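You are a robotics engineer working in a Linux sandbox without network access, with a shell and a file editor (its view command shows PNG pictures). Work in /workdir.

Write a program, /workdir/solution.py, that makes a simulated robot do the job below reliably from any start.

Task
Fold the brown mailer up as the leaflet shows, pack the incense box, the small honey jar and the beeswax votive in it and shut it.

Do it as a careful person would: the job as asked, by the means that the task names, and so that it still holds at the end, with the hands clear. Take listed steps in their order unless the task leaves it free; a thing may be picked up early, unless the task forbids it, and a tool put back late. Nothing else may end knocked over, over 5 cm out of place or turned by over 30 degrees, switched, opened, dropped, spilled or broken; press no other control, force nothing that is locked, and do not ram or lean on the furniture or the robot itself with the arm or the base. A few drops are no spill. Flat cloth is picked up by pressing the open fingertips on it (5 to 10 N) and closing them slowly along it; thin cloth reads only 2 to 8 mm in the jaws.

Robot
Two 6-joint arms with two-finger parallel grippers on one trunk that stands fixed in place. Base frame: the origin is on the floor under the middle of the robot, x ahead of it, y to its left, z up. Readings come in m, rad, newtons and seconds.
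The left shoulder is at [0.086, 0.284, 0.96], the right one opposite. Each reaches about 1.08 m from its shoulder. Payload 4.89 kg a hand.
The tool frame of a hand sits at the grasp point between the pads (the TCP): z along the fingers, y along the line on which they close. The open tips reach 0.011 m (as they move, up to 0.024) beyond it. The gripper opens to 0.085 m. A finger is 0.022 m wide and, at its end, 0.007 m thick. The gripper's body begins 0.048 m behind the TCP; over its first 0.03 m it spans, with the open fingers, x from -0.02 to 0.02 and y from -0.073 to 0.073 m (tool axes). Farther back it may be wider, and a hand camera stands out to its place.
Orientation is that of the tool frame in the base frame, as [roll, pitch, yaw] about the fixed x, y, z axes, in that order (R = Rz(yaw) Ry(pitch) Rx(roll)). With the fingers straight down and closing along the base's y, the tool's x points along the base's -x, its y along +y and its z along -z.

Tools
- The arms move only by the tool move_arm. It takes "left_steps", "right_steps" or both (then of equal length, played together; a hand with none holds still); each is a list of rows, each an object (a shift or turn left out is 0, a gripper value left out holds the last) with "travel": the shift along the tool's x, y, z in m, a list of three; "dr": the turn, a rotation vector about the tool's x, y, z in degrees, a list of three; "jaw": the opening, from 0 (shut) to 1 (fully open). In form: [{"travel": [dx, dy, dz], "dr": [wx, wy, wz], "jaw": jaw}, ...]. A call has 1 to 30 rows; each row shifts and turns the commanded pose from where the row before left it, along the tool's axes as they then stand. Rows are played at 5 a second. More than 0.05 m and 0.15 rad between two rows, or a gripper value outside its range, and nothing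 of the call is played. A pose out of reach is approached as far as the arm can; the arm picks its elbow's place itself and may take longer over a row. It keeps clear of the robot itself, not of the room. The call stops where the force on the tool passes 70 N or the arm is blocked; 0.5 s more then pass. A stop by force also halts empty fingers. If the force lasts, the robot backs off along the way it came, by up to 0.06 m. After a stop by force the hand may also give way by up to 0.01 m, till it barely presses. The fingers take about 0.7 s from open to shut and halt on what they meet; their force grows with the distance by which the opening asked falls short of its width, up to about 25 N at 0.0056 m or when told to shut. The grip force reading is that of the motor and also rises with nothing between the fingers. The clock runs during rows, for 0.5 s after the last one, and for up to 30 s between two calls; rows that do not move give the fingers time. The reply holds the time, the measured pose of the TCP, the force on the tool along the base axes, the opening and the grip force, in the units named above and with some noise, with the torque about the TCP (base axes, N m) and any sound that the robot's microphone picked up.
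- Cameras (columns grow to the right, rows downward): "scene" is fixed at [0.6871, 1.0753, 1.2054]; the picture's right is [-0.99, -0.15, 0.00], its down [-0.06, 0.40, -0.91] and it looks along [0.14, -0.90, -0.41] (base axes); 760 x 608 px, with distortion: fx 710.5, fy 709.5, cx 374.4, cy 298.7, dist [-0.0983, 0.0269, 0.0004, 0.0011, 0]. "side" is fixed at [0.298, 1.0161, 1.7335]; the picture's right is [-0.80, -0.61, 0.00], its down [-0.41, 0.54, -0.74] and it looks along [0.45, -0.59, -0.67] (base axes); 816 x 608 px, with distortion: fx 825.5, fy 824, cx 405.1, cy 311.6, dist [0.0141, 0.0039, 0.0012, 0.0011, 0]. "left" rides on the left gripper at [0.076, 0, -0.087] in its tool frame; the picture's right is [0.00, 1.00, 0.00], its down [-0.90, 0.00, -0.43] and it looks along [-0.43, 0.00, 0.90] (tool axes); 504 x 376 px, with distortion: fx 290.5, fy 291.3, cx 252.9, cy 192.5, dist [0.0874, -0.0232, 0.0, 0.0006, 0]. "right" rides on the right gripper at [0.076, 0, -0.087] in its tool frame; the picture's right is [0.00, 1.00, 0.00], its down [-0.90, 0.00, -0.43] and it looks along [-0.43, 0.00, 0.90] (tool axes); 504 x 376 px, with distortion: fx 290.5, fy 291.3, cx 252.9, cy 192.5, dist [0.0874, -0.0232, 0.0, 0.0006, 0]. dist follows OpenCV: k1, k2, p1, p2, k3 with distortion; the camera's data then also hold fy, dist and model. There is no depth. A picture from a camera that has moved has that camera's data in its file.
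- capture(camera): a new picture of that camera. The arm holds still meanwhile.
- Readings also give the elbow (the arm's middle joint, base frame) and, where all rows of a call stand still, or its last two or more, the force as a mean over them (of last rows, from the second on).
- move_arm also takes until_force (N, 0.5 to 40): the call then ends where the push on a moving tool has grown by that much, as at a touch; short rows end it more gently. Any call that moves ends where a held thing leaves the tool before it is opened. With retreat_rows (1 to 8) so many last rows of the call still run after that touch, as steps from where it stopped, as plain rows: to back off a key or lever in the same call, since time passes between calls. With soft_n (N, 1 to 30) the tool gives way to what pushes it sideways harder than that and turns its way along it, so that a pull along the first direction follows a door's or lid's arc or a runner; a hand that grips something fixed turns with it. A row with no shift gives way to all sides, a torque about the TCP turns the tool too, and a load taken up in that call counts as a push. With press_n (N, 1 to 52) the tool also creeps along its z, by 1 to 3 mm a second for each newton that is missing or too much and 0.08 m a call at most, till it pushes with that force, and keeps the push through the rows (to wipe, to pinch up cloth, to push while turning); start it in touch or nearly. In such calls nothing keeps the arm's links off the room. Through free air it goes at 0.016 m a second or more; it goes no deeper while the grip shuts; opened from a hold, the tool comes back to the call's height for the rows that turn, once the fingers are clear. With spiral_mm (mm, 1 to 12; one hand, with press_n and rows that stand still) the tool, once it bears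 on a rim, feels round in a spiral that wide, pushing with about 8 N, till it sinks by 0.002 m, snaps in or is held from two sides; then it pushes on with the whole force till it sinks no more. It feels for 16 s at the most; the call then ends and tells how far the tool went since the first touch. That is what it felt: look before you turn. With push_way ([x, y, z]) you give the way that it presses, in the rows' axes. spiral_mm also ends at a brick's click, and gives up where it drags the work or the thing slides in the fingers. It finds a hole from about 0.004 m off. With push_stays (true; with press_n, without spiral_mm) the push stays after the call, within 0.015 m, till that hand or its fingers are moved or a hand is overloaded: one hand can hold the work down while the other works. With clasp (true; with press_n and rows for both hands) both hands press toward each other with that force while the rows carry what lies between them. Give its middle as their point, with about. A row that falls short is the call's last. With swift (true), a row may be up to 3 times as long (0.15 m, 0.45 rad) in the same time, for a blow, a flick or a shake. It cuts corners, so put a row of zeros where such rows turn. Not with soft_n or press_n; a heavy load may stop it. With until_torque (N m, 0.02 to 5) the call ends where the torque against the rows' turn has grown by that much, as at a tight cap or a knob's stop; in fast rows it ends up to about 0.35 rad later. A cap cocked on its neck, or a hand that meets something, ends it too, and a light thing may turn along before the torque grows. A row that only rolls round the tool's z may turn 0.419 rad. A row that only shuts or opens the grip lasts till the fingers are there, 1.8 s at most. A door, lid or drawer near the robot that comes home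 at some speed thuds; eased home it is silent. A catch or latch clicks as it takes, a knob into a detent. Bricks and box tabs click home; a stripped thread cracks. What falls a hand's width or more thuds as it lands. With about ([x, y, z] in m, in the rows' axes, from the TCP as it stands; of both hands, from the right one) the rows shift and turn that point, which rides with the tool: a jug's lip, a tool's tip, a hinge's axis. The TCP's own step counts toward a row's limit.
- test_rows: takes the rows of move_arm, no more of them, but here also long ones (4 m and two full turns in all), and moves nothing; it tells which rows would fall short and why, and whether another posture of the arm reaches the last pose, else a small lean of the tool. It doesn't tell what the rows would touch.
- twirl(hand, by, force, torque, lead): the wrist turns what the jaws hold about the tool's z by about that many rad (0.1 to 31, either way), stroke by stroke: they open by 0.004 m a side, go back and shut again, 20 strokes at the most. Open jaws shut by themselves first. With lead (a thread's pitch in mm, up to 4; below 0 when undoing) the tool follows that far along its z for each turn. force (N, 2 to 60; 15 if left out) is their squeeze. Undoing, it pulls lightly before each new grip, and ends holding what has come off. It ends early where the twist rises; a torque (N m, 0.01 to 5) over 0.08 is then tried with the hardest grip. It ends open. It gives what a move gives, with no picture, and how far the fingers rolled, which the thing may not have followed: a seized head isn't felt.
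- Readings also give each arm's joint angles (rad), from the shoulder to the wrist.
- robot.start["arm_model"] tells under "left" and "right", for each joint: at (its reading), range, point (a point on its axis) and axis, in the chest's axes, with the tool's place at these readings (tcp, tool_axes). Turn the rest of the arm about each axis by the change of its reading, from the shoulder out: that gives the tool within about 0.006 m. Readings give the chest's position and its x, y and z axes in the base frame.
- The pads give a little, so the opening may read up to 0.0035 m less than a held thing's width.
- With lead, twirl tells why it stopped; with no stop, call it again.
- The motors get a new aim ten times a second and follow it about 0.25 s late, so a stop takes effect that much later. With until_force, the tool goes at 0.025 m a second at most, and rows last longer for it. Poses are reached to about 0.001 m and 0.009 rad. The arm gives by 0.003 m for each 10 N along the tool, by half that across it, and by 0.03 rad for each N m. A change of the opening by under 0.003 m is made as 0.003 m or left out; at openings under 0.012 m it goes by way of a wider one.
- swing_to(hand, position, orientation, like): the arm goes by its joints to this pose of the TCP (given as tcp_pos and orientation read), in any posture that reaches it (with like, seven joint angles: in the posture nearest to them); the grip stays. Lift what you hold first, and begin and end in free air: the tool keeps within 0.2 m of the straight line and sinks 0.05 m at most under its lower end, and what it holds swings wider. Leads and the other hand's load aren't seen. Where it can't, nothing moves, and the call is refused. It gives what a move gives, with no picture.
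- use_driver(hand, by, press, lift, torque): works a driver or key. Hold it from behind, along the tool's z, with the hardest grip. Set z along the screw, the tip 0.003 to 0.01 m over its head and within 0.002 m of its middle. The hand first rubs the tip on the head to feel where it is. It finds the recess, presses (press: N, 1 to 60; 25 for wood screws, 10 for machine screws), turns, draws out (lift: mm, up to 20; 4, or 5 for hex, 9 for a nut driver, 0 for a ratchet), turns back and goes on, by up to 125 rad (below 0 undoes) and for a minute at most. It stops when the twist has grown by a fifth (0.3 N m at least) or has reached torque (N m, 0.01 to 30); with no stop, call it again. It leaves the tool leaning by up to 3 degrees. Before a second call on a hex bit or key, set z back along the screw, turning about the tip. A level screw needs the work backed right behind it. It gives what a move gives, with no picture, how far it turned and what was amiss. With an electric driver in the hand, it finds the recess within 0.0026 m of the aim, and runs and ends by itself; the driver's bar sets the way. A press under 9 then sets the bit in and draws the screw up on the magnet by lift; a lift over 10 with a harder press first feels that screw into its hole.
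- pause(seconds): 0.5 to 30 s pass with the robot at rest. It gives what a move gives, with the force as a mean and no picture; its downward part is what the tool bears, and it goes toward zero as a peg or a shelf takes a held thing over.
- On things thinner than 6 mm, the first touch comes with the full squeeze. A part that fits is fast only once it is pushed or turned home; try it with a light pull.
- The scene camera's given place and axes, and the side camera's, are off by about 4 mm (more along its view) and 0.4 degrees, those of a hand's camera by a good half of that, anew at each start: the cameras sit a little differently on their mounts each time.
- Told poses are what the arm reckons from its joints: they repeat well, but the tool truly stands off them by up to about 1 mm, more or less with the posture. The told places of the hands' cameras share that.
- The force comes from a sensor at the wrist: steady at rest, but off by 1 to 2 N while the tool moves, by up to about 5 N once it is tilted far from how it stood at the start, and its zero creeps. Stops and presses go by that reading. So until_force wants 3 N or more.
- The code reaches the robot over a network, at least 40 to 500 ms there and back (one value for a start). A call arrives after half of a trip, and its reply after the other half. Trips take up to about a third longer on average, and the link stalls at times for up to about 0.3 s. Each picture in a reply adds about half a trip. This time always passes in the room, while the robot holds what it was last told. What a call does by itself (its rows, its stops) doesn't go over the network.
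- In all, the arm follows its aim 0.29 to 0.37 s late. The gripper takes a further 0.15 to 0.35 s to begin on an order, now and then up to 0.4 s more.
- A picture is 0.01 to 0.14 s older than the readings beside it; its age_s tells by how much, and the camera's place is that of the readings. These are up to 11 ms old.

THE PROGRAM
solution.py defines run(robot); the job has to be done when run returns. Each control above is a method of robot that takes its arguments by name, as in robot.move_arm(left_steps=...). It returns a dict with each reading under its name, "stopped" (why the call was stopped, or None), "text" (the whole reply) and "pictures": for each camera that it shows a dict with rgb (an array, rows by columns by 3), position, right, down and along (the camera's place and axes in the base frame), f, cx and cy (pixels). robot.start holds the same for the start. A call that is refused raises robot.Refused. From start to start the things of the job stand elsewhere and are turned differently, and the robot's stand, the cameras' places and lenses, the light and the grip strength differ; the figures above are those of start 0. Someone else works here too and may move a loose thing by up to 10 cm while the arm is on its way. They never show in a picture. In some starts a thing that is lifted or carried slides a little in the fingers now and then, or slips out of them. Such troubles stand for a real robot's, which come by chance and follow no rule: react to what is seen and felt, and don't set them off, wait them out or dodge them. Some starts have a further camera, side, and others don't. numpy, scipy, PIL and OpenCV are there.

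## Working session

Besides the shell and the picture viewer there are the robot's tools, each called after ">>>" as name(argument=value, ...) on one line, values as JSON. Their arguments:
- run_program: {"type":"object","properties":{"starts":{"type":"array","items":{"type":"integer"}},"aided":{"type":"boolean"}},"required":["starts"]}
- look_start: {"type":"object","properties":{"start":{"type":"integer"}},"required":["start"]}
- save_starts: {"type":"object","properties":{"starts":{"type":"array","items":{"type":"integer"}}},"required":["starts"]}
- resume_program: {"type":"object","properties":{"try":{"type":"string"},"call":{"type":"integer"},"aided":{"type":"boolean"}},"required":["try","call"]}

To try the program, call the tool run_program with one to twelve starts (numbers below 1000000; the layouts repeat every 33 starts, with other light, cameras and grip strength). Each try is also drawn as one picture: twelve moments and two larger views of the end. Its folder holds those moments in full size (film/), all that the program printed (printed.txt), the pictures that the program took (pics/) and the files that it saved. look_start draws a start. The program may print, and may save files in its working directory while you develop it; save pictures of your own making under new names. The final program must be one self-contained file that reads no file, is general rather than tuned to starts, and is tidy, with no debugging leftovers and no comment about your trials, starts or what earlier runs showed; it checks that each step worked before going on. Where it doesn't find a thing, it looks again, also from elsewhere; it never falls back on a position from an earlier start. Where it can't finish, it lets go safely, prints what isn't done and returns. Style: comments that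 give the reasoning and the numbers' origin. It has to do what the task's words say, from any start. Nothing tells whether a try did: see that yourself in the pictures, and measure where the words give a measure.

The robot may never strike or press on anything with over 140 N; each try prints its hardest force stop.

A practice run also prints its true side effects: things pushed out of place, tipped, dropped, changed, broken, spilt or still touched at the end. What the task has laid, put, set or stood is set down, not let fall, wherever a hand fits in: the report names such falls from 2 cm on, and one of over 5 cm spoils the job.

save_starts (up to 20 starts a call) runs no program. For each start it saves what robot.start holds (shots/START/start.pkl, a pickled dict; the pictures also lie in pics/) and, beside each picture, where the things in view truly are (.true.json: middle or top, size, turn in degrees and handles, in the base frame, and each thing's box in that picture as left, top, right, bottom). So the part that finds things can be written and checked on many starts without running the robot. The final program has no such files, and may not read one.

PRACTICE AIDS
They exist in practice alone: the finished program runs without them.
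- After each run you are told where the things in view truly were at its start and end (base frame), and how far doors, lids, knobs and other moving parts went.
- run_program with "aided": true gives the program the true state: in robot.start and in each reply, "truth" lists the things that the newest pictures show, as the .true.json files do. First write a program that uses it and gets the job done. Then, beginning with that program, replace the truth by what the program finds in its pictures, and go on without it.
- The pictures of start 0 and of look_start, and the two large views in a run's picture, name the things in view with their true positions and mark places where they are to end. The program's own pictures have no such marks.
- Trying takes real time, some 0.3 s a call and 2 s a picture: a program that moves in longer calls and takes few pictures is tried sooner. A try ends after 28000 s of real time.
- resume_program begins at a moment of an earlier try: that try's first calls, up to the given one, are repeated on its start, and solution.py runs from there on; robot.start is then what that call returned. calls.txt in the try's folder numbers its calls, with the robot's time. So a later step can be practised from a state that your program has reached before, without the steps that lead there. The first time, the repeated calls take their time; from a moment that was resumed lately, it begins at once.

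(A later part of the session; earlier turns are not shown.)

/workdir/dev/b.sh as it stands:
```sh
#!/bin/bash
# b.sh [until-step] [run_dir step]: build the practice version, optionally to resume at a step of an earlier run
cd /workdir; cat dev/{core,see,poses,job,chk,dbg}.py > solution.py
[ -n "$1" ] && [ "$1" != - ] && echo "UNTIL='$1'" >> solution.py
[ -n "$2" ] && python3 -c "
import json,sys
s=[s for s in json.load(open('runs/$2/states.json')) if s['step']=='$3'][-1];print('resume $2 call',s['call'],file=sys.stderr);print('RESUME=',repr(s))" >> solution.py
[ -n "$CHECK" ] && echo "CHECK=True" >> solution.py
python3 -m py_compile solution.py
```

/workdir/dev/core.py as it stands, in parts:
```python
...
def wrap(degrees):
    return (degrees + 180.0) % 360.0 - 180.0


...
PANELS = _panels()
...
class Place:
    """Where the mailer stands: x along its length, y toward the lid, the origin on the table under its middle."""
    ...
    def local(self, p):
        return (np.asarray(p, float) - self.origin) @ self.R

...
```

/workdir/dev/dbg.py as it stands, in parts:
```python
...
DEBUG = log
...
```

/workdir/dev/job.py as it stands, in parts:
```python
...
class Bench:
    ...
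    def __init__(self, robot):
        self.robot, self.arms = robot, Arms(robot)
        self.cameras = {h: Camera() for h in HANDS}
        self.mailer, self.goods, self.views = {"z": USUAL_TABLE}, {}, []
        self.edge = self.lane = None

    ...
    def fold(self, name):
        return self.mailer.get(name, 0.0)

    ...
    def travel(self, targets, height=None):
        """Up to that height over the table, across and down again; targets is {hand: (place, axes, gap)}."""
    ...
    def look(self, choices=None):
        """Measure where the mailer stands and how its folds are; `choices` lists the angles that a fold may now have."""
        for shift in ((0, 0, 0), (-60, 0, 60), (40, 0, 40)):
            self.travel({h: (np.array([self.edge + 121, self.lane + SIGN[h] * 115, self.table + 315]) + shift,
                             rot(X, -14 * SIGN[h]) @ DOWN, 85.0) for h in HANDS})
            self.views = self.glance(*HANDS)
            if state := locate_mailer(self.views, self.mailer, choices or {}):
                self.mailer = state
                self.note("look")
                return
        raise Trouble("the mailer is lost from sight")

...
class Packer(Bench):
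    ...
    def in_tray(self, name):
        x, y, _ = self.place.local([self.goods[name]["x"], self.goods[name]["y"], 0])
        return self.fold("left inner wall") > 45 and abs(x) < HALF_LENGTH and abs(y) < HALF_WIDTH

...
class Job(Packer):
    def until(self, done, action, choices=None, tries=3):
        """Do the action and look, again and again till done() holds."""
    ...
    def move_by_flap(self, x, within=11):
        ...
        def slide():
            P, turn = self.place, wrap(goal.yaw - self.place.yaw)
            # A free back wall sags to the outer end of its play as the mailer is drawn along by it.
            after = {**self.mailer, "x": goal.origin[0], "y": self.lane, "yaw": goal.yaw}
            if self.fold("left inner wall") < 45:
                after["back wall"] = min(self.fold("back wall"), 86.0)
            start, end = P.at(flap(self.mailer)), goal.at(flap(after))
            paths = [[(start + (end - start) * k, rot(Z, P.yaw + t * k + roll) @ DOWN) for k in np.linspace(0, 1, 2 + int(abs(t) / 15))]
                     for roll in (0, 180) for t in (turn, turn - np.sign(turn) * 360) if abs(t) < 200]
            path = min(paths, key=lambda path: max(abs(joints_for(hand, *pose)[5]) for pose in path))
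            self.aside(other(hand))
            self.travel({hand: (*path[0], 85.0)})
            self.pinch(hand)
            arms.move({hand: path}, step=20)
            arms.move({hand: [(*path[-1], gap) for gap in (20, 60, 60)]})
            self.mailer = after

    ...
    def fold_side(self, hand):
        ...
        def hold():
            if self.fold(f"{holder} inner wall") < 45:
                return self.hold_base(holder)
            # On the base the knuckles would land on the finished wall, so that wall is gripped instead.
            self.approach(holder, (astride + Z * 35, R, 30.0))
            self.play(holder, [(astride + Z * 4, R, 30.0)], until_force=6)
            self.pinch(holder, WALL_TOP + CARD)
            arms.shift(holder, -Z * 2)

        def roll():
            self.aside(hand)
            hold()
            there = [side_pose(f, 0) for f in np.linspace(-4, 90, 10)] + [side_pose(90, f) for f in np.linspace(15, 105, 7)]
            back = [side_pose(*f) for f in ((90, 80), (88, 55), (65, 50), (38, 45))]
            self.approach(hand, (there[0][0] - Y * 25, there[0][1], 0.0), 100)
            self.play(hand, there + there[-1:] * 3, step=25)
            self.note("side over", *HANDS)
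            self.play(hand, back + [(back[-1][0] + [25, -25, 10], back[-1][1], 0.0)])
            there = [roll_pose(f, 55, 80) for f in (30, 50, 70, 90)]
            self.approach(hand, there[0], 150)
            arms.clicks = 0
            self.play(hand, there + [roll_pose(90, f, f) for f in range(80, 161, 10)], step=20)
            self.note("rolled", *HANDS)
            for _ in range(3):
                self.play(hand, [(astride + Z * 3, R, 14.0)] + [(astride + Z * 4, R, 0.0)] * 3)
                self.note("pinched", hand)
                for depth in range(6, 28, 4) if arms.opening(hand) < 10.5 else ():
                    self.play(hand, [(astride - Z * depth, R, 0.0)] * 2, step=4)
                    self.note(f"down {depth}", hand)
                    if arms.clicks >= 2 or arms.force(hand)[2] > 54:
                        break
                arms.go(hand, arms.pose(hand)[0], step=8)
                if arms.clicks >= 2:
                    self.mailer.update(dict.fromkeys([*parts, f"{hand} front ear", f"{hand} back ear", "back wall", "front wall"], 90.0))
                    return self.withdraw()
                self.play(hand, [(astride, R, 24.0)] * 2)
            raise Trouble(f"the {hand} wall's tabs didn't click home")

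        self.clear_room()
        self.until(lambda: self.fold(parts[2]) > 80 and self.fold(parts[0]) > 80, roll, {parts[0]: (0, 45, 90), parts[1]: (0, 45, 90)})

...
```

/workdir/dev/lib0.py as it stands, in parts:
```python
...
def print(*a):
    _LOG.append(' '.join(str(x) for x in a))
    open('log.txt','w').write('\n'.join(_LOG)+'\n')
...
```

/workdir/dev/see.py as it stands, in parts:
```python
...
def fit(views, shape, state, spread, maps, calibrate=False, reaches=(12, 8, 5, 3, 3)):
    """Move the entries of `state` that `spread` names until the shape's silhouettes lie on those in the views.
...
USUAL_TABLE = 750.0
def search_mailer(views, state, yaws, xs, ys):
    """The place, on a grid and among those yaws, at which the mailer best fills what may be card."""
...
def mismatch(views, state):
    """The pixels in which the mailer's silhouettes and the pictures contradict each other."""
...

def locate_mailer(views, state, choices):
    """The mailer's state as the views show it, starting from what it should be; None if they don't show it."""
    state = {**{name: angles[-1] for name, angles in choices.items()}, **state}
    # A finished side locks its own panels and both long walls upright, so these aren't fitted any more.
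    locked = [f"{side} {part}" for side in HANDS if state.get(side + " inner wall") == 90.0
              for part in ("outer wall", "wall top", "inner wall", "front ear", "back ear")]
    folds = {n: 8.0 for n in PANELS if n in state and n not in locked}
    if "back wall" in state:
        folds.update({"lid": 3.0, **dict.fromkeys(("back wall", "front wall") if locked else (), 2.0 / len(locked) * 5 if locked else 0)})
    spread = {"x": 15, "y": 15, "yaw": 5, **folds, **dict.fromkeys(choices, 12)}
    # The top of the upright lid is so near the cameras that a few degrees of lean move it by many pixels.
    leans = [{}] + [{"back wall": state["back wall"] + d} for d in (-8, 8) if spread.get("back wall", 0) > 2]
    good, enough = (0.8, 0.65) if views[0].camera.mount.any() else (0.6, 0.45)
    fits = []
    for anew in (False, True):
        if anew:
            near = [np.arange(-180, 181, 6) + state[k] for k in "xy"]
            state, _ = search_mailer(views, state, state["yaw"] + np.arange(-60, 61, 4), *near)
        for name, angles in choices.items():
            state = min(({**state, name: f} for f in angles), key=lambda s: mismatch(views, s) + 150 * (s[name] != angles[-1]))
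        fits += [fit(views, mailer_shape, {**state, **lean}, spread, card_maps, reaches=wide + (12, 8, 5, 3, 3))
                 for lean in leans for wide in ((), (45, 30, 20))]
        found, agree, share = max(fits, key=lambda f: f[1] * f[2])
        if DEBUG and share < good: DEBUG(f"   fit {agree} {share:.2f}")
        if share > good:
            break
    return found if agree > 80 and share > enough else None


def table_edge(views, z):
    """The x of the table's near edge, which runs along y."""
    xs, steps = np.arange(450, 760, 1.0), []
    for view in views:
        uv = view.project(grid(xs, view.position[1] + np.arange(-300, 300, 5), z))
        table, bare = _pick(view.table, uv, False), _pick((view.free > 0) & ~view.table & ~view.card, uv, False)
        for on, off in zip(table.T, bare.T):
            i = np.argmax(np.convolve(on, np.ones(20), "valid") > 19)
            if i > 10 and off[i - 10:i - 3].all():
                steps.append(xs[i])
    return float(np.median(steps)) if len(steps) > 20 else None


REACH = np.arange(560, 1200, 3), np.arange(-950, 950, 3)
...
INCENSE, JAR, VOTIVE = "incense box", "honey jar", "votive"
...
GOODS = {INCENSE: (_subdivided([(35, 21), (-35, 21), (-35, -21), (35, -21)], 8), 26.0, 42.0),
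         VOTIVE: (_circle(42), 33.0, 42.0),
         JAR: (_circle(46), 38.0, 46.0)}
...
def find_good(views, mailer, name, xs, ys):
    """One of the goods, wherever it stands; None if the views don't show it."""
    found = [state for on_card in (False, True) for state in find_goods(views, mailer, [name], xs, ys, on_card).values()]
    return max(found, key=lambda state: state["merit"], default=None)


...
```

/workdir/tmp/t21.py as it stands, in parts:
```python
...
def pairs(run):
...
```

```bash
cd /workdir && cat dev/chk.py dev/dbg.py dev/brief.py tmp/h.py tmp/t21.py
```

```text
"""offline clearance checks and drawing"""
import numpy as np,cv2
def boxpts(lo,hi,d=4):
    ax=[np.linspace(a,b,max(2,int(np.ceil((b-a)/d))+1)) for a,b in zip(lo,hi)]
    G=np.stack(np.meshgrid(*ax,indexing='ij'),-1).reshape(-1,3)
    return G[((G==lo)|(G==hi)).any(1)]
def bar(a,b,w,hx,d=4):
    a,b=np.array(a,float),np.array(b,float);L=np.linalg.norm(b-a);u=(b-a)/L;n=np.array([-u[1],u[0]])
    P=boxpts([-hx,-w/2,-w/3],[hx,w/2,L+w/3],d);yz=a+P[:,1:2]*n+P[:,2:3]*u
    return np.column_stack([P[:,0],yz])
def cyl(a,b,r,d=8):
    a,b=np.array(a,float),np.array(b,float);u=unit(b-a);n=unit(np.cross(u,[0.3,0.5,0.81]));m=np.cross(u,n)
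    t=np.linspace(0,2*np.pi,int(2*np.pi*r/d),endpoint=False);ring=np.outer(np.cos(t),n)+np.outer(np.sin(t),m)
    out=[a+(b-a)*k+ring*r for k in np.linspace(0,1,int(np.linalg.norm(b-a)/d)+2)]
    out+=[e+ring*r*k for e in(a,b) for k in(0.3,0.65)]
    return np.vstack(out)
_H={}
def hand_parts(gap):
    gap=round(gap)
    if gap in _H:return _H[gap]
    t=tip_reach(gap);g=gap/2;drv=(np.interp(gap,[0,42,85],[57,64,64]),np.interp(gap,[0,42,85],[-66,-79,-92]))
    pad=boxpts([-11,g,t-37.5],[11,g+7,t],2);pad=pad[~((abs(pad[:,0])>9)&(pad[:,2]>t-1))]
    fing=np.vstack([pad,boxpts([-7.5,g+7,t-37.5],[7.5,g+13,t-8],2.5)])
    kn=np.vstack([bar((g+7,t-44),(g+23,t-49),13,13.5),bar((g+7,t-50),(13,-80),12,19.5),bar((g+23,t-50),drv,13,10),bar(drv,(32,-92),13,8)])
    mir=lambda P:np.vstack([P,P*[1,-1,1]])
    palm=np.vstack([boxpts([-15,-16,-70],[15,16,-48]),boxpts([-15,-40,-100],[15,40,-72])])
    parts={'f+':fing,'f-':fing*[1,-1,1],'knuckle':np.vstack([mir(kn),palm]),'body':cyl([0,0,-100],[0,0,-200],39),
           'block':boxpts([-55,-20,-122],[-30,20,-85],6),'cam':np.vstack([boxpts([66,-16,-116],[99,16,-84],6),boxpts([38,-8,-124],[66,8,-104],6)])}
    _H[gap]=parts;return parts
def arm_pts(hand,p,R):
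    q=joints_for(hand,p,R)
    if q is None:return None
    m=np.array([1,1 if hand=='left' else -1,1.]);hd=-q[0];r=np.array([np.cos(hd),np.sin(hd),0]);a=np.array([-r[1],r[0],0])
    d=lambda t:r*np.sin(t)+Z*np.cos(t)
    e=SHOULDER+425*d(q[1]);w=e+392*d(q[1]+q[2]);u=d(q[1]+q[2]-q[3]+np.pi/2);w1=w-a*134;w2=w1+u*100;z=m*R[:,2]
    return m*np.vstack([cyl(e-a*7,w-a*7,45,16),cyl(w+a*52,w-a*90,42,14),cyl(w1-u*58,w1+u*55,42,14),cyl(w2-z*58,w2+z*45,42,14)])
def hand_world(hand,p,R,gap):
    out={k:v@R.T+p for k,v in hand_parts(gap).items()}
    A=arm_pts(hand,p,R)
    if A is not None:out['arm']=A
    return out
def poly_sd(P,poly):
    poly=np.array(poly,float);a=poly;b=np.roll(poly,-1,0);e=b-a
    w=P[:,None]-a;t=np.clip((w*e).sum(-1)/(e*e).sum(-1),0,1);d=np.linalg.norm(w-t[...,None]*e,axis=-1).min(1)
    c=((a[:,1]>P[:,1:2])!=(b[:,1]>P[:,1:2]))&(P[:,0:1]<a[:,0]+(P[:,1:2]-a[:,1])*e[:,0]/np.where(e[:,1]==0,1e-9,e[:,1]))
    return np.where(c.sum(1)%2,-d,d)
def card_clear(parts,place,angles,lim=8):
    """distance of each hand part to each panel; negative = how deep the panel cuts in (in-plane)"""
    res={};fr=panel_frames(angles)
    for k,P in parts.items():
        L=place.local(P)
        for n,(R,t) in fr.items():
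            Q=(L-t)@R;poly=np.array(PANELS[n][3]);near=(abs(Q[:,2])<lim+30)&(Q[:,:2]>poly.min(0)-lim).all(1)&(Q[:,:2]<poly.max(0)+lim).all(1)
            if not near.any():continue
            Q=Q[near];s=poly_sd(Q[:,:2],poly);d=np.hypot(np.maximum(s,0),np.maximum(abs(Q[:,2])-1.5,0)).min()
            ins=Q[s<0,2]
            if d<2.5 and len(ins) and ins.min()<1.5 and ins.max()>-1.5:
                d=-min(ins.max()+1.5,1.5-ins.min(),-s[abs(Q[:,2])<4].min() if (abs(Q[:,2])<4).any() else 0)
            if d<lim:res[k,n]=d
    return res
def table_clear(parts,edge,lim=8):
    res={}
    for k,P in parts.items():
        dx,dz=edge-P[:,0],P[:,2]-740
        d=np.where((dx<0)&(dz<0),np.maximum(dx,dz),np.hypot(np.maximum(dx,0),np.maximum(dz,0))).min()
        if d<lim:res[k,'table']=d
    return res
def hands_clear(A,B):
    from scipy.spatial import cKDTree
    return cKDTree(np.vstack(list(A.values()))).query(np.vstack(list(B.values())))[0].min()
def report(tag,poses,place,angles,edge=600,lim=6):
    W={h:hand_world(h,*ps) for h,ps in poses.items()};s=tag+': '
    for h in W:
        r={**card_clear(W[h],place,angles,lim),**table_clear(W[h],edge,lim)};q=joints_for(h,*poses[h][:2])
        s+=f"[{h[0]}{'' if reachable(h,*poses[h][:2]) else ' UNREACH'} q={np.round(q[2:],1) if q is not None else None}] "+' '.join(f"{k}/{n.replace('left ','L').replace('right ','R').replace(' wall','')}:{d:.0f}" for (k,n),d in r.items())+' '
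    if len(W)==2:s+=f" hands {hands_clear(*W.values()):.0f}"
    print(s)
def draw(poses,place,angles,views=((0,0),(90,0),(0,90)),size=420,scale=1.0,centre=(0,0,70),edge=600):
    ims=[];fr=panel_frames(angles)
    for az,el in views:
        V=rot(X,el-90)@rot(Z,-az);im=np.full((size,size,3),255,np.uint8)
        pr=lambda L:(((L-centre)@V.T)[:,:2]*[scale,-scale]+size/2).round().astype(np.int32)
        cv2.polylines(im,[pr(place.local([[edge,-400,740],[edge,500,740],[1000,500,740],[1000,-400,740]]))],True,(160,160,0))
        for h,ps in poses.items():
            for k,P in hand_world(h,*ps).items():
                uv=pr(place.local(P));uv=uv[((uv>=0)&(uv<size)).all(1)];im[uv[:,1],uv[:,0]]=(200,0,0) if h=='left' else (0,0,200)
        for n,(R,t) in fr.items():
            cv2.polylines(im,[pr(np.column_stack([PANELS[n][3],np.zeros(len(PANELS[n][3]))])@R.T+t)],True,(0,110,0),1,cv2.LINE_AA)
        ims.append(im)
    return np.hstack(ims)
_C={}
def coarse(gap):
    gap=round(gap)
    if gap not in _C:
        out={}
        for k,P in hand_parts(gap).items():
            _,i=np.unique(np.round(P/4.5),axis=0,return_index=True);out[k]=P[i]
        t=tip_reach(gap);F=np.vstack([out.pop('f+'),out.pop('f-')]);tip=F[:,2]>t-22
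        _C[gap]=(F[tip],np.vstack([F[~tip]]+list(out.values())))
    return _C[gap]
def clear(p,R,gap,angle_sets,skip=(),lim=25,table=True,edge_y=None):
    """least clearance (mailer frame) of the hand from the card; the tips may touch the panels in skip"""
    tips,rest=(P@R.T+p for P in coarse(gap));best=(lim,'')
    for angles in angle_sets:
        for n,(Q,t) in panel_frames(angles).items():
            L=((rest if n in skip else np.vstack([tips,rest]))-t)@Q;poly=np.array(PANELS[n][3])
            L=L[(abs(L[:,2])<best[0]+1.5)&(L[:,:2]>poly.min(0)-lim).all(1)&(L[:,:2]<poly.max(0)+lim).all(1)] if best[0]>3 else L[(abs(L[:,2])<4.5)&(L[:,:2]>poly.min(0)-3).all(1)&(L[:,:2]<poly.max(0)+3).all(1)]
            if not len(L):continue
            s=poly_sd(L[:,:2],poly);d=np.hypot(np.maximum(s,0),np.maximum(abs(L[:,2])-1.5,0)).min()
            if d<1.5 and (abs(L[:,2])<3).any():d=min(d,s[abs(L[:,2])<3].min())
            if d<best[0]:best=(d,n)
    if table:
        d=rest[:,2] if edge_y is None else np.maximum(rest[:,2],edge_y-rest[:,1])
        if d.min()<best[0]:best=(d.min(),'table')
    return best



# ---------------------------------------------------------------- practice only
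import traceback, pickle
np.set_printoptions(precision=1, suppress=True, linewidth=200)
_LOG = []; _REC = []; KNOWN = {}; TRUE = {}
def log(*a):
    _LOG.append(' '.join(str(x) for x in a))
    open('log.txt', 'w').write('\n'.join(_LOG) + '\n')
DEBUG = log
def _note(self, stopped):
    extra = [l for l in self.read['text'].split('\n') if not l.startswith(('clock', 'left_', 'right_', 'chest', 'left joints', 'right joints', 'stops so', 'stopped'))]
    if extra: log('   text:', self.read['clock'], extra)
    if stopped and 'as much as was asked' not in stopped: log('   STOP:', self.read['clock'], stopped.replace('; the commanded pose is now the measured one', ''), [f.name for f in traceback.extract_stack()[-6:-2]])
Arms.note = _note
class Counted:
    def __init__(s, r, n=0): s.r = r; s.n = n; s.start = r.start; s.Refused = r.Refused; s.job = None
    def __getattr__(s, k):
        f = getattr(s.r, k)
        def g(**kw):
            s.n += 1; o = f(**kw)
            TRUE.update({t['name'].replace('brown mailer ', ''): t for t in o.get('truth', [])})
            if k == 'capture' and s.job and kw['camera'] in HANDS:
                h = kw['camera']; pic = dict(o['pictures'][h]); pic.pop('rgb'); a = s.job.arms
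                if 'truth' in o: a.read['truth'] = o['truth']
                _REC.append((s.n, h, pic, (*a.pose(h), a.opening(h)), dict(TRUE), dict(s.job.mailer), s.job.cameras[h].mount.copy()))
                pickle.dump(_REC, open('rec.pkl', 'wb'))
            return o
        return g
def things(a): return {t['name'].replace('brown mailer ', ''): t for t in a.read.get('truth', [])}
def short(n): return n.replace('left ', 'L').replace('right ', 'R').replace(' wall', '').replace('lid ', '').replace('front ear', 'fe').replace('back ear', 'be').replace('wall ', '').replace('tuck ', '')
def true_angles(T):
    A = {n: t['now'] for n, t in T.items() if 'now' in t}
    m = T.get('brown mailer')
    if m:
        for n, t in T.items():
            if n.endswith(' ear'):
                w = n.split()[1] + ' wall'; ax = np.array(t['axis']) @ rot(Z, m['yaw'])
                if abs(ax[2]) > 0.05: ax = ax * np.sign(ax[2]); A.setdefault(w, np.degrees(np.arctan2(ax[2], ax[1] * (1 if w[0] == 'b' else -1))))
    return A
_SHOWN = {}
def _jnote(self, tag, *hands):
    a = self.arms; T = things(a); m = TRUE.get('brown mailer'); A = true_angles(T); KNOWN.update(A); M = self.mailer
    s = f"{tag} #{a.robot.n} t={a.read['clock']:.0f} "
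    if tag.startswith(('look', 'found', 'calib')):
        s += f"({M['x']:.0f},{M['y']:.0f},{M['yaw']:.0f}) "
        if m: s += f"err({M['x'] - m['centre'][0] * 1000:.1f},{M['y'] - m['centre'][1] * 1000:.1f},{wrap(M['yaw'] - m['yaw']):.1f}) "
        if not tag.startswith('look'): s += f"z={M['z']:.1f} edge={self.edge:.0f} " + ' '.join(str(c.mount) for c in self.cameras.values())
        s += ' '.join(f"{short(n)}={M[n]:.0f}/{KNOWN.get(n, 0):.0f}" for n in PANELS if n in M and (abs(M[n] - KNOWN.get(n, 0)) > 4 or abs(_SHOWN.get(n, 0) - KNOWN.get(n, 0)) > 3))
        _SHOWN.update(KNOWN)
    else:
        if m and (np.hypot(M['x'] - m['centre'][0] * 1000, M['y'] - m['centre'][1] * 1000) > 2.5 or m['tilt']): s += f"box off({m['centre'][0] * 1000 - M['x']:.0f},{m['centre'][1] * 1000 - M['y']:.0f},{wrap(m['yaw'] - M['yaw']):.0f}) tilt {m['tilt']} "
        s += ' '.join(f"{short(n)}={v:.0f}" for n, v in sorted(A.items()) if abs(v - _SHOWN.get(n, 0)) >= 3)
    for n, t in TRUE.items():
        for g in GOODS:
            if g in n and m:
                c = np.array(t['centre']) * 1000
                if g in self.goods and (tag.startswith(('found', 'refound', 'slip')) or tag.startswith(f'close look at {g}')):
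                    e = np.array([self.goods[g]['x'], self.goods[g]['y']]) - c[:2]
                    if np.hypot(*e) > 4 or g in tag or t['tilt']: s += f" {g[:3]} err{e} tilt {t['tilt']}"
                if g in self.goods and 'x' in M and self.in_tray(g) and tag.startswith(('refound', 'pushed')):
                    l = Place(m['centre'][0] * 1000, m['centre'][1] * 1000, m['yaw']).local(c).round()
                    if np.abs(_SHOWN.get(g, 0) - l).max() > 2: s += f" {g[:3]} in{l} yaw {wrap(t['yaw'] - m['yaw']):.0f} tilt {t['tilt']}"; _SHOWN[g] = l
    for h in hands: s += f" | {h[0]} F{a.force(h).round().astype(int)} e{(a.pose(h)[0] - a.goal[h][0]).round().astype(int)} g{a.opening(h):.1f}"
    log(s)
Job.note = _jnote
def _checked_travel(self, *args, _t=Job.travel, **kw):
    a = self.arms; job = self
    def move(paths, **o):
        rows = a.rows(paths, 25, 8); worst = (99,)
        for i in range(len(next(iter(rows.values())))):
            W = {}
            for h in HANDS:
                p, R, g = rows[h][i] if h in rows else (*a.goal[h], a.gap[h])
                tips, rest = coarse(g); A = arm_pts(h, p, R); W[h] = {'h': np.vstack([tips, rest])[::2] @ R.T + p, **({'arm': A[::2]} if A is not None else {})}
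                if h in rows and 1 < i < len(rows[h]) - 1 and 'x' in job.mailer and p[2] < 1010:
                    for k, d in {**card_clear(W[h], job.place, job.mailer, 8), **table_clear(W[h], job.edge or 598, 4)}.items(): worst = min(worst, (round(d), h, i, len(rows[h]), k))
            d = hands_clear(*W.values())
            if d < 25: worst = min(worst, (round(d - 17), 'hands-17', i))
        if worst[0] < 3: log('   CLOSE', worst, [f.name for f in traceback.extract_stack()[-6:-3]])
        del a.move
        return a.move(paths, **o)
    a.move = move
    return _t(self, *args, **kw)
CHECK = False
def save_state(j, name):
    return dict(step=name, call=j.robot.n, mailer=dict(j.mailer), goods={k: dict(v) for k, v in j.goods.items()}, edge=j.edge, lane=j.lane,
                cams={h: (c.mount.tolist(), c.table_colour.tolist()) for h, c in j.cameras.items()}, gap=dict(j.arms.gap))
def restore(j, st):
    j.mailer, j.goods, j.edge, j.lane = st['mailer'], st['goods'], st['edge'], st['lane']; j.robot.n = st['call']
    for h, (m, c) in st['cams'].items(): j.cameras[h].mount, j.cameras[h].table_colour = np.array(m), np.array(c, np.float32)
RESUME = None; UNTIL = None
def run(robot):
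    import json
    try:
        r = Counted(robot); j = r.job = Job(r); saved = []
        if CHECK: Job.travel = _checked_travel
        steps = j.steps()
        if RESUME: restore(j, RESUME); steps = steps[[n for n, _ in steps].index(RESUME['step']):]
        for name, step in steps:
            if 'x' in j.mailer: saved.append(save_state(j, name)); json.dump(saved, open('states.json', 'w'), default=float)
            if name == UNTIL: break
            log(f'=== {name} #{r.n}')
            step()
        log('=== END')
    except Exception:
        log(traceback.format_exc()[-900:])
# brief.py run : one short block per start
import sys,glob,re
for d in sorted(glob.glob(f'/workdir/runs/{sys.argv[1]}_*')):
    L=open(d+'/log.txt').read().split('\n');t='\n'.join(L)
    steps=[l for l in L if l.startswith('===')];print('==',d.split('/')[-1],steps[-1],(re.findall(r't=(\d+)',t) or [''])[-1]+'s')
    step=''
    for l in L:
        if l.startswith('==='):step=l[4:].split(' #')[0]
        if re.search(r'CLOSE|slip|retry|leant|Trouble|Mishap|Error|tilt [1-9]\d| fit \d+ 0\.[0-5]|err\[ *-?\d\d|err\[.* -?\d\d',l) or ('STOP' in l and 'left the tool' not in l) or ('text:' in l and 'click' not in l):
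            print(f'   [{step}]',re.sub(r' +',' ',l)[:int(sys.argv[2]) if len(sys.argv)>2 else 170])
import sys;sys.path.insert(0,'/workdir/dev')
src=''.join(open(f'/workdir/dev/{n}.py').read() for n in ('core','see','poses','job','chk'))
exec(src);from rec import load
np.set_printoptions(precision=1,suppress=True,linewidth=200)
exec(open('/workdir/tmp/h.py').read())
import time
def pairs(run):
    rec=load(run);cams={h:Camera() for h in HANDS};out=[]
    for r in rec[:2]:View(r[2],cams[r[1]],r[3])
    for a,b in zip(rec,rec[1:]):
        if a[1]=='left' and b[1]=='right' and b[0]==a[0]+1 and abs(a[3][0][1]-b[3][0][1]-230)<3:
            c={h:Camera() for h in HANDS}
            for r in(a,b):c[r[1]].table_colour=cams[r[1]].table_colour;c[r[1]].mount=r[6]
            out.append((a[0],[View(r[2],c[r[1]],r[3]) for r in(a,b)],b[4],a[5]))
    return out
if __name__=='__main__':
  rng=np.random.default_rng(0)
  D=[p for r in('041_start3','041_start27') for p in pairs(r) if 'back wall' in p[3]][::2]
  for reaches in((12,8,5,3,3),(30,20,12,8,5,3,3),(45,30,20,12,8,5,3,3),(30,30,20,20,12,8,5,3,3)):
    rng=np.random.default_rng(0);res=[];t=time.time()
    for n,views,T,M in D:
        m=T['brown mailer'];S=dict(M,x=m['centre'][0]*1000,y=m['centre'][1]*1000,yaw=m['yaw'])
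        S['back wall']=T['back wall']['now'] if 'back wall' in T and n>300 else 88
        folds={k:2.0 if S.get(k) in(None,90.0) else 8.0 for k in PANELS if k in S or k=='lid'}
        for i in range(3):
            s=dict(S);s['x']+=rng.normal()*10;s['y']+=rng.normal()*10;s['yaw']+=rng.normal()*4
            if folds['back wall']>2:s['back wall']+=rng.normal()*6
            f,a,sh=fit(views,mailer_shape,s,{'x':15,'y':15,'yaw':5,**folds},card_maps,reaches=reaches)
            res.append((sh,np.hypot(f['x']-S['x'],f['y']-S['y'])))
    res=np.array(res);print(reaches,len(res),(res[:,0]>.75).mean().round(2),'bad accepted',((res[:,0]>.65)&(res[:,1]>3.5)).sum(),(time.time()-t)/len(res))
```

```bash
cd /workdir && grep -n "def look" -A48 dev/job_041.py | head -80; cat dev/rec.py; ls runs | tail -20; nproc
```

```text
115:    def look(self, **choices):
116-        """Measure where the mailer stands and how its folds are; `choices` lists the angles that a fold may now have."""
117-        for shift in ((0, 0, 0), (-60, 0, 60), (40, 0, 40)):
118-            self.views = self.watch(np.array(shift))
119-            if state := locate_mailer(self.views, self.mailer, choices):
120-                self.mailer = state
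121-                self.note("look")
122-                return
123-        raise Trouble("the mailer is lost from sight")
124-
125-    def calibrate(self):
126-        """A camera's error on its mount turns with the hand, so turned views of one blank tell it from the blank's place."""
127-        views = list(self.views)
128-        for turn, y, z in ((80, 190, 190), (-80, 175, 170)):
129-            self.travel({h: (np.array([self.edge + 135, self.lane + SIGN[h] * y, self.table + z]), rot(Z, -SIGN[h] * turn) @ DOWN, 85.0)
130-                         for h in HANDS})
131-            views += self.glance(*HANDS)
132-        state, _, share = fit(views, mailer_shape, self.mailer, {"x": 10, "y": 10, "z": 10, "yaw": 3}, card_maps, calibrate=True)
133-        if share < 0.7:
134-            for camera in self.cameras.values():
135-                camera.mount = np.zeros(6)
136-            self.look()
137-            return False
138-        self.mailer, self.edge = state, table_edge(views[:2], state["z"]) or self.edge
139-        self.note(f"calibrated {share:.2f}")
140-        return True
141-
142-    # ------------------------------------------------------------ the goods
143-    def foot(self, name):
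144-        return np.array([self.goods[name]["x"], self.goods[name]["y"], self.table])
145-
146-    def obstacles(self, but):
147-        """(middle, radius, height) of what stands on the table."""
148-        found = [(self.foot(n), radius_of(n), GOODS[n][1]) for n in self.goods if n != but]
149-        if self.mailer.get("back wall", 0) > 20:
150-            found += [(self.place.at([x, 0, 0]), 70, 66) for x in (-55, 55)]
151-            found += [(self.place.at([x, HALF_WIDTH, 0]), 22, 222) for x in range(-130, 131, 26)]
152-        return found
153-
154-    def clearance(self, name, p, R, gap):
155-        points = hand_outline(gap) @ R.T + p
156-        return min((np.hypot(np.maximum(np.linalg.norm((points - c)[:, :2], axis=1) - r, 0), np.maximum(points[:, 2] - c[2] - h, 0)).min()
157-                    for c, r, h in self.obstacles(name)), default=np.inf)
158-
159-    def plan_grasp(self, name, hands, packing=False):
160-        """The best (hand, heading, lean, width) to take a thing with, or None; to pack, only one lean and width will do."""
161-        foot, yaw, width = self.foot(name), self.goods[name]["yaw"], GOODS[name][2]
162-        ways = [(t, width) for t in range(0, 360, 10)]
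163-        if name == INCENSE:
import sys,time,glob,pickle,cv2,numpy as np
def load(run):
    """recorded hand pictures of a run: (tag, hand, picture, hand pose, truth)"""
    d=sorted(glob.glob('/workdir/runs/'+run+'*'))[0] if not run.startswith('/') else run
    rec=pickle.load(open(d+'/rec.pkl','rb'))
    fs=[f for f in sorted(glob.glob(d+'/pics/*.png'),key=lambda f:int(f.split('/')[-1].split('_')[0])) if f.endswith(('left.png','right.png'))][-len(rec):]
    for r,f in zip(rec,fs):
        assert f.endswith(r[1]+'.png');r[2]['rgb']=cv2.imread(f)[:,:,::-1].copy()
    return rec
039_start17
039_start27
039_start29
039_start3
039_start31
040_start3
040_start31
041_start16
041_start27
041_start3
042_start34
042_start39
042_start44
042_start47
042_start49
042_start50
042_start52
042_start53
042_start56
042_start62
2
```

```bash
cd /workdir && for s in 44 50 53; do echo == $s; sed -n '/=== side1/,$p' runs/042_start$s/log.txt | grep -E "^(===|look)" | cut -c1-230; done
```

```text
== 44
== 50
== 53
```

```bash
cd /workdir && for s in 44 50; do echo == $s; grep -E "^(===|look)" runs/042_start$s/log.txt | cut -c1-200 | tail -32; done
```

```text
== 44
=== back #79
look #102 t=190 (792,97,90) err(1.0,1.4,-0.2) back=95/94 Lbe=-38/-39 Rbe=-39/-39
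=== turn #102
look #111 t=215 (612,99,-89) err(1.4,1.2,-0.3) back=86/85
look #120 t=235 (615,100,-90) err(1.2,0.7,0.3) 
=== front #120
look #139 t=277 (618,99,-91) err(1.3,0.0,0.1) front=94/93 Lfe=-40/-39 Rfe=-40/-39
=== turn2 #139
=== ears1 #139
look #157 t=327 (619,100,-91) err(1.5,0.7,0.3) front=94/87 back=85/84 Rfe=84/83 Rbe=84/84
=== ears2 #157
look #176 t=378 (618,99,-91) err(2.0,0.4,0.2) front=94/87 Lfe=84/84 Lbe=84/84
=== sides #176
look #213 t=457 (621,100,-90) err(1.7,0.7,0.6) back=90/89 Lfe=90/90 Lbe=90/90 Louter=90/90 Ltop=90/82 Linner=90/98 Rfe=90/90 Rbe=90/90 Router=90/90 Rtop=90/82 Rinner=90/97
=== back on #213
look #222 t=477 (694,100,-90) err(-0.9,0.7,0.0) Ltop=89/82 Linner=90/98 Rtop=90/82 Rinner=90/97
=== incense box #222
look #241 t=523 (694,102,-90) err(-0.7,0.4,-0.1) Ltop=88/82 Linner=90/98 Rtop=89/82 Rinner=90/97
=== votive #241
look #257 t=559 (695,103,-90) err(-1.2,0.6,0.1) Ltop=87/82 Linner=90/98 Rtop=88/82 Rinner=90/97 vot in[-1. 21. 20.] yaw -116 tilt 0
=== honey jar #257
look #273 t=596 (695,103,-90) err(-1.3,0.6,0.0) Ltop=86/82 Linner=90/98 Rtop=87/82 Rinner=90/97 hon in[ 50. -11.  22.] yaw 128 tilt 0
=== left wing #273
look #287 t=633 (693,103,-90) err(-0.8,1.6,0.2) Lwing=93/90 Linner=90/98 Rtop=86/82 Rinner=90/97 inc in[-60.   3.  16.] yaw 92 tilt 0
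=== right wing #287
look #301 t=669 (692,103,-90) err(-1.3,0.8,-0.0) Linner=90/98 Rwing=92/90 Rinner=90/97
=== flap #301
look #320 t=710 (694,103,-90) err(-1.4,0.8,0.6) flap=59/60 Linner=90/98 Rinner=90/97
=== shut #320
look #337 t=748 (694,103,-90) err(-1.2,0.7,0.6) lid=81/91 flap=94/88 Linner=90/98 Rinner=90/97
=== aside #337
=== END
== 50
look #83 t=128 (789,102,-269) err(-1.0,0.6,-0.4) 
=== back #83
look #109 t=184 (789,101,-270) err(-1.0,1.1,0.4) back=95/94 Lbe=-39/-39 Rbe=-38/-39
=== turn #109
look #118 t=207 (613,104,-90) err(0.5,1.2,-0.2) back=87/87
=== front #118
look #138 t=247 (615,104,-91) err(-0.1,0.8,0.1) front=94/92 Lfe=-40/-39 Rfe=-40/-39
=== turn2 #138
=== ears1 #138
look #155 t=295 (615,104,-91) err(0.2,0.8,0.1) front=94/87 back=84/83 Rfe=84/83 Rbe=84/84
=== ears2 #155
look #174 t=343 (615,103,-91) err(0.3,0.3,0.1) front=94/86 Lfe=84/84 Lbe=83/80
=== sides #174
look #208 t=414 (613,106,-91) err(0.9,1.3,-0.5) back=90/89 Lfe=90/89 Lbe=90/90 Louter=90/90 Ltop=90/82 Linner=90/97 Rfe=90/90 Rbe=90/90 Router=89/90 Rtop=90/82 Rinner=90/97
=== back on #208
look #217 t=433 (694,100,-90) err(-1.4,0.9,-0.1) Ltop=90/82 Linner=90/97 Rtop=90/82 Rinner=90/97
=== incense box #217
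look #236 t=475 (693,102,-90) err(-1.9,1.3,-0.2) Ltop=90/82 Linner=90/97 Rtop=89/82 Rinner=90/97
=== votive #236
look #252 t=509 (693,102,-90) err(-1.7,1.1,-0.2) Ltop=89/82 Linner=90/97 Rtop=88/82 Rinner=90/97 vot in[-1. 20. 20.] yaw 63 tilt 0
=== honey jar #252
look #288 t=572 (693,102,-90) err(-1.6,1.3,-0.2) Ltop=88/82 Linner=90/97 Rtop=87/82 Rinner=90/97 hon in[ 50. -12.  22.] yaw 124 tilt 0
=== left wing #288
look #302 t=606 (692,103,-90) err(-2.1,0.9,-0.3) Lwing=92/89 Ltop=88/82 Linner=90/97 Rinner=90/97
=== right wing #302
look #316 t=641 (690,103,-90) err(-2.3,1.2,-0.5) Ltop=87/82 Linner=90/97 Rwing=90/89 Rinner=90/97
=== flap #316
look #334 t=681 (691,103,-91) err(-2.0,1.2,0.1) flap=59/59 Ltop=87/82 Linner=90/97 Rinner=90/97
=== shut #334
look #352 t=719 (691,103,-91) err(-3.9,0.4,-0.0) front=65/91 lid=50/47 flap=90/55 Ltop=87/82 Linner=90/97 Rinner=90/97
=== aside #352
=== END
```

```bash
cd /workdir && python3 - <<'E'
import re
s=open('dev/see.py').read()
a=s.index('def locate_mailer'); b=s.index('def table_edge')
s=s[:a]+'''def locate_mailer(views, state, loose, choices):
    """The mailer's state as the views show it, starting from what it should be; None if they don't show it.

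    `loose` tells how far each fold may have moved; `choices` lists the angles that some may have, the likeliest last.
    """
    state = {**state, **{name: angles[-1] for name, angles in choices.items()}}
    spread = {"x": 15, "y": 15, "yaw": 5, **loose, **dict.fromkeys(choices, 12)}
    # The top of the upright lid is so near the cameras that a few degrees of lean move it by many pixels.
    leans = (0, -8, 8) if "back wall" in spread else (0,)
    good, enough = (0.8, 0.65) if views[0].camera.mount.any() else (0.6, 0.45)
    fits = []
    for anew in (False, True):
        if anew:
            near = [np.arange(-180, 181, 6) + state[k] for k in "xy"]
            state, _ = search_mailer(views, state, state["yaw"] + np.arange(-60, 61, 4), *near)
        for name, angles in choices.items():
            state = min(({**state, name: f} for f in angles), key=lambda s: mismatch(views, s) + 150 * (s[name] != angles[-1]))
        starts = [{**state, "back wall": state["back wall"] + lean} if lean else state for lean in leans]
        fits += [fit(views, mailer_shape, start, spread, card_maps, reaches=wide + (12, 8, 5, 3, 3))
                 for start in starts for wide in ((), (45, 30, 20))]
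        found, agree, share = max(fits, key=lambda f: f[1] * f[2])
        if DEBUG and share < good: DEBUG(f"   fit {agree} {share:.2f}")
        if share > good:
            break
    return found if agree > 80 and share > enough else None


'''+s[b:]
open('dev/see.py','w').write(s)
s=open('dev/job.py').read()
s=s.replace('''        self.mailer, self.goods, self.views = {"z": USUAL_TABLE}, {}, []
''','''        self.mailer, self.locked, self.goods, self.views = {"z": USUAL_TABLE}, set(), {}, []
''')
s=s.replace('''        for shift in ((0, 0, 0), (-60, 0, 60), (40, 0, 40)):
            self.travel({h: (np.array([self.edge + 121''','''        choices = {name: angles for name, angles in (choices or {}).items() if name not in self.locked}
        loose = {name: 8.0 for name in PANELS if name in self.mailer and name not in self.locked}
        if "back wall" in self.mailer:
            loose["lid"] = 3.0
        for shift in ((0, 0, 0), (-60, 0, 60), (40, 0, 40)):
            self.travel({h: (np.array([self.edge + 121''')
s=s.replace("locate_mailer(self.views, self.mailer, choices or {})","locate_mailer(self.views, self.mailer, loose, choices)")
s=s.replace('''                    self.mailer.update(dict.fromkeys([*parts, f"{hand} front ear", f"{hand} back ear", "back wall", "front wall"], 90.0))
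''','''                    self.locked.update(parts, (f"{hand} front ear", f"{hand} back ear", "back wall", "front wall"))
                    self.mailer.update(dict.fromkeys(self.locked, 90.0))
''')
s=s.replace('''self.until(lambda: self.fold(parts[2]) > 80 and self.fold(parts[0]) > 80, roll,''','''self.until(lambda: parts[2] in self.locked, roll,''')
s=s.replace('''if self.fold(f"{holder} inner wall") < 45:''','''if not self.locked:''')
s=s.replace('''            if self.fold("left inner wall") < 45:
                after''','''            if not self.locked:
                after''')
s=s.replace('''return self.fold("left inner wall") > 45 and abs(x)''','''return bool(self.locked) and abs(x)''')
open('dev/job.py','w').write(s)
s=open('dev/dbg.py').read()
s=s.replace("edge=j.edge, lane=j.lane,","edge=j.edge, lane=j.lane, locked=list(j.locked),")
s=s.replace("j.robot.n = st['call']","j.robot.n = st['call']; j.locked = set(st.get('locked', []))")
open('dev/dbg.py','w').write(s)
E
dev/b.sh && echo ok; cat tmp/t22.py tmp/t23.py
```

```text
ok
exec(open('/workdir/tmp/h.py').read())
def wrist1(hand,p,R):
    q=joints_for(hand,p,R);r=heading(-np.degrees(q[0]));d=lambda t:r*np.sin(t)+Z*np.cos(t)
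    return SHOULDER+425*d(q[1])+392*d(q[1]+q[2])
def dist(w):return np.hypot(max(598-w[0],0),w[2]-740)
for x,lid,flap in((693,-20,114),(700,-20,114),(700,-30,114),(700,-35,114),(700,-30,108),(685,-30,114),(685,-35,114)):
    pose=Place(x,104,-90).path(mirror(-1,[flap_pose(lid,flap,22,0)]))[0];w=wrist1('left',*pose[:2]);print(x,lid,flap,w,dist(w).round())
for lean in(30,38,45,55,65):
  for hand,y in(('right',-65),('right',50),('left',450)):
    best=0
    for x in range(900,1250,5):
        t=np.degrees(np.arctan2(SIGN[hand]*290-y,60-x))
        p,R=grasp_pose(JAR,np.array([x,y,740.]),t,lean,46)
        if reachable(hand,p,R):best=x
    print(lean,hand,y,best,end=' | ')
  print()
exec(open('/workdir/tmp/t21.py').read().split("if __name__")[0])
ims=[]
cv=np.full((700,1400,3),255,np.uint8)
for s in(34,44,47,50,53,56,62):
    for n,views,T,M in pairs(f'042_start{s}'):
        if 'left inner wall' in M and 'left lid wing' in M and 'right lid wing' not in M:break
    for v in views:
        used=np.zeros(v.free.shape,np.uint8)
        pts={}
        for g in GOODS:
            t=[t for k,t in T.items() if g in k][0];st=dict(x=t['centre'][0]*1000,y=t['centre'][1]*1000,z=743,yaw=t['yaw'])
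            m=silhouette(v,good_shape(g)(st));used|=cv2.dilate(m,np.ones((5,5),np.uint8));pts[g]=v.hue[cv2.erode(m,np.ones((3,3),np.uint8))>0]
        m=silhouette(v,mailer_shape(M));pts['card']=v.hue[(cv2.erode(m,np.ones((5,5),np.uint8))>0)&(used==0)][::6]
        for g,c in zip(('card',INCENSE,VOTIVE,JAR),((0,0,0),(0,160,0),(0,200,255),(255,0,0))):
            b,r,bl=pts[g][::2].T
            for xx,yy,o in((r*250+150,-bl*250+100,0),(b*150+400,-bl*250+100,700)):
                cv[yy.astype(int).clip(0,699),xx.astype(int).clip(0,699)+o]=c
    v=views[0];c=v.project(np.array([[M['x'],M['y'],770]]))[0].astype(int);ims.append(cv2.resize(v.rgb[c[1]-50:c[1]+50,c[0]-100:c[0]+100,::-1],None,fx=1,fy=1))
for k in np.arange(-.5,2.1,.5):
    cv2.putText(cv,f'{k}',(int(k*250+150),15),0,.5,(0,0,255));cv2.putText(cv,f'{-k}',(0,int(k*250+100)),0,.5,(0,0,255));cv2.putText(cv,f'{k-1}',(int((k-1)*150+1100),15),0,.5,(0,0,255))
cv2.imwrite('/workdir/tmp/a.png',np.vstack([cv,np.hstack(ims)]))
```

```bash
cd /workdir && cat > tmp/t24.py <<'E'
exec(open('/workdir/tmp/t21.py').read().split("if __name__")[0])
ims=[]
for s in(34,44,47,50,53,56,62):
    for n,views,T,M in pairs(f'042_start{s}'):
        if not('left inner wall' in M) or 'right lid wing' in M:continue
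        m=T['brown mailer'];P=Place(m['centre'][0]*1000,m['centre'][1]*1000,m['yaw'])
        out=''
        for g in GOODS:
            t=[t for k,t in T.items() if g in k][0];c=np.array(t['centre'])*1000;l=P.local(c)
            if abs(l[0])<100 and abs(l[1])<50:
                t0=time.time();f=find_good(views,M,g,*REACH)
                out+=f" {g[:3]} "+(f"err{np.array([f['x'],f['y']])-c[:2]} dyaw {wrap(2*(f['yaw']-t['yaw']))/2 if g==INCENSE else 0:.0f} m{f['merit']:.2f}" if f else 'NONE')+f" {time.time()-t0:.1f}s"
        if out:print(s,n,out)
E
python3 tmp/t24.py
```

```text
34 249  inc err[ 0.1 -1.7] dyaw -0 m0.86 0.3s
34 265  inc err[ 0.6 -1.5] dyaw -0 m0.76 0.2s vot err[ 0.5 -1.2] dyaw 0 m0.68 0.2s
34 281  inc err[ 1.4 -1.4] dyaw -1 m0.77 0.2s vot err[ 0.5 -1.4] dyaw 0 m0.61 0.1s hon err[ 0.3 -2.5] dyaw 0 m0.57 0.3s
34 295  inc err[ 0.7 -1.5] dyaw 0 m0.73 0.2s vot err[ 0.4 -1.4] dyaw 0 m0.67 0.1s hon err[-0.3 -1.9] dyaw 0 m0.52 0.3s
44 240  inc err[-0.   0.5] dyaw -0 m0.93 0.3s
44 256  inc err[0.5 1.8] dyaw -0 m0.79 0.3s vot err[0.2 1.2] dyaw 0 m0.65 0.2s
44 272  inc err[0.3 1. ] dyaw -1 m0.80 0.3s vot err[-0.   0.8] dyaw 0 m0.63 0.2s hon err[0.1 0.6] dyaw 0 m0.52 0.3s
44 286  inc err[0.9 1.5] dyaw 0 m0.78 0.3s vot err[-0.4  1.8] dyaw 0 m0.61 0.2s hon err[0.5 0.2] dyaw 0 m0.52 0.3s
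47 205  inc err[ 1.  -0.5] dyaw -0 m0.87 0.3s
47 221  inc err[ 0.4 -1.7] dyaw -1 m0.80 0.3s vot err[ 0.5 -0.8] dyaw 0 m0.65 0.2s
47 237  inc err[ 0.9 -2.1] dyaw -0 m0.81 0.3s vot err[ 0.1 -0.9] dyaw 0 m0.62 0.2s hon err[ 0.1 -2.1] dyaw 0 m0.49 0.3s
47 251  inc err[ 1.1 -1.4] dyaw 0 m0.71 0.3s vot err[ 0.3 -0.9] dyaw 0 m0.64 0.2s hon err[ 0.6 -4.1] dyaw 0 m0.54 0.4s
50 235  inc err[-0.1  1.2] dyaw 0 m0.88 0.3s
50 251  inc err[-0.1  0.8] dyaw -1 m0.89 0.2s vot err[-0.7  0.7] dyaw 0 m0.67 0.2s
50 287  inc err[-0.2  1. ] dyaw -0 m0.82 0.2s vot err[-0.9  0.8] dyaw 0 m0.62 0.2s hon err[-0.5  0.4] dyaw 0 m0.51 0.2s
50 301  inc err[-0.6  1.6] dyaw -0 m0.78 0.3s vot err[-1.2  1.3] dyaw 0 m0.60 0.2s hon err[-0.4 -0.2] dyaw 0 m0.43 0.3s
53 240  inc err[0.4 1. ] dyaw -0 m0.84 0.3s
53 256  inc err[ 0.6 -0. ] dyaw -1 m0.75 0.3s vot err[0.2 0.9] dyaw 0 m0.61 0.2s
53 272  inc err[0.5 0.6] dyaw -0 m0.76 0.3s vot err[-0.1  1. ] dyaw 0 m0.64 0.2s hon err[ 0.4 -0.9] dyaw 0 m0.44 0.3s
53 286  inc err[0.6 0.7] dyaw 0 m0.74 0.3s vot err[-0.6  1. ] dyaw 0 m0.61 0.2s hon err[ 0.2 -1.2] dyaw 0 m0.48 0.3s
56 213  inc err[-0.4  0.8] dyaw 0 m0.75 0.3s
56 229  inc err[-0.1 -0.5] dyaw -0 m0.73 0.3s vot err[-1.3  0.4] dyaw 0 m0.64 0.2s
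56 245  inc err[-0.4  0.3] dyaw -1 m0.70 0.3s vot err[-1.6  0.3] dyaw 0 m0.61 0.2s hon err[-0.3 -1.6] dyaw 0 m0.47 0.4s
56 259  inc err[-0.5  0.8] dyaw 0 m0.65 0.3s vot err[-0.4  0.9] dyaw 0 m0.57 0.2s hon err[-1.  -1.8] dyaw 0 m0.51 0.4s
62 281  inc err[-0.7 -1.5] dyaw 0 m0.85 0.3s
62 297  inc err[-0.5 -0.9] dyaw 0 m0.80 0.3s vot err[-1.2 -0.2] dyaw 0 m0.63 0.2s
62 333  inc err[-0.5 -0.9] dyaw 0 m0.80 0.3s vot err[-1.4 -0.5] dyaw 0 m0.62 0.2s hon err[-2.9  0. ] dyaw 0 m0.51 0.3s
62 347  inc err[-0.4  0.1] dyaw 1 m0.72 0.3s vot err[-1.5 -0.9] dyaw 0 m0.61 0.2s hon err[-1.9 -2.5] dyaw 0 m0.53 0.3s
```

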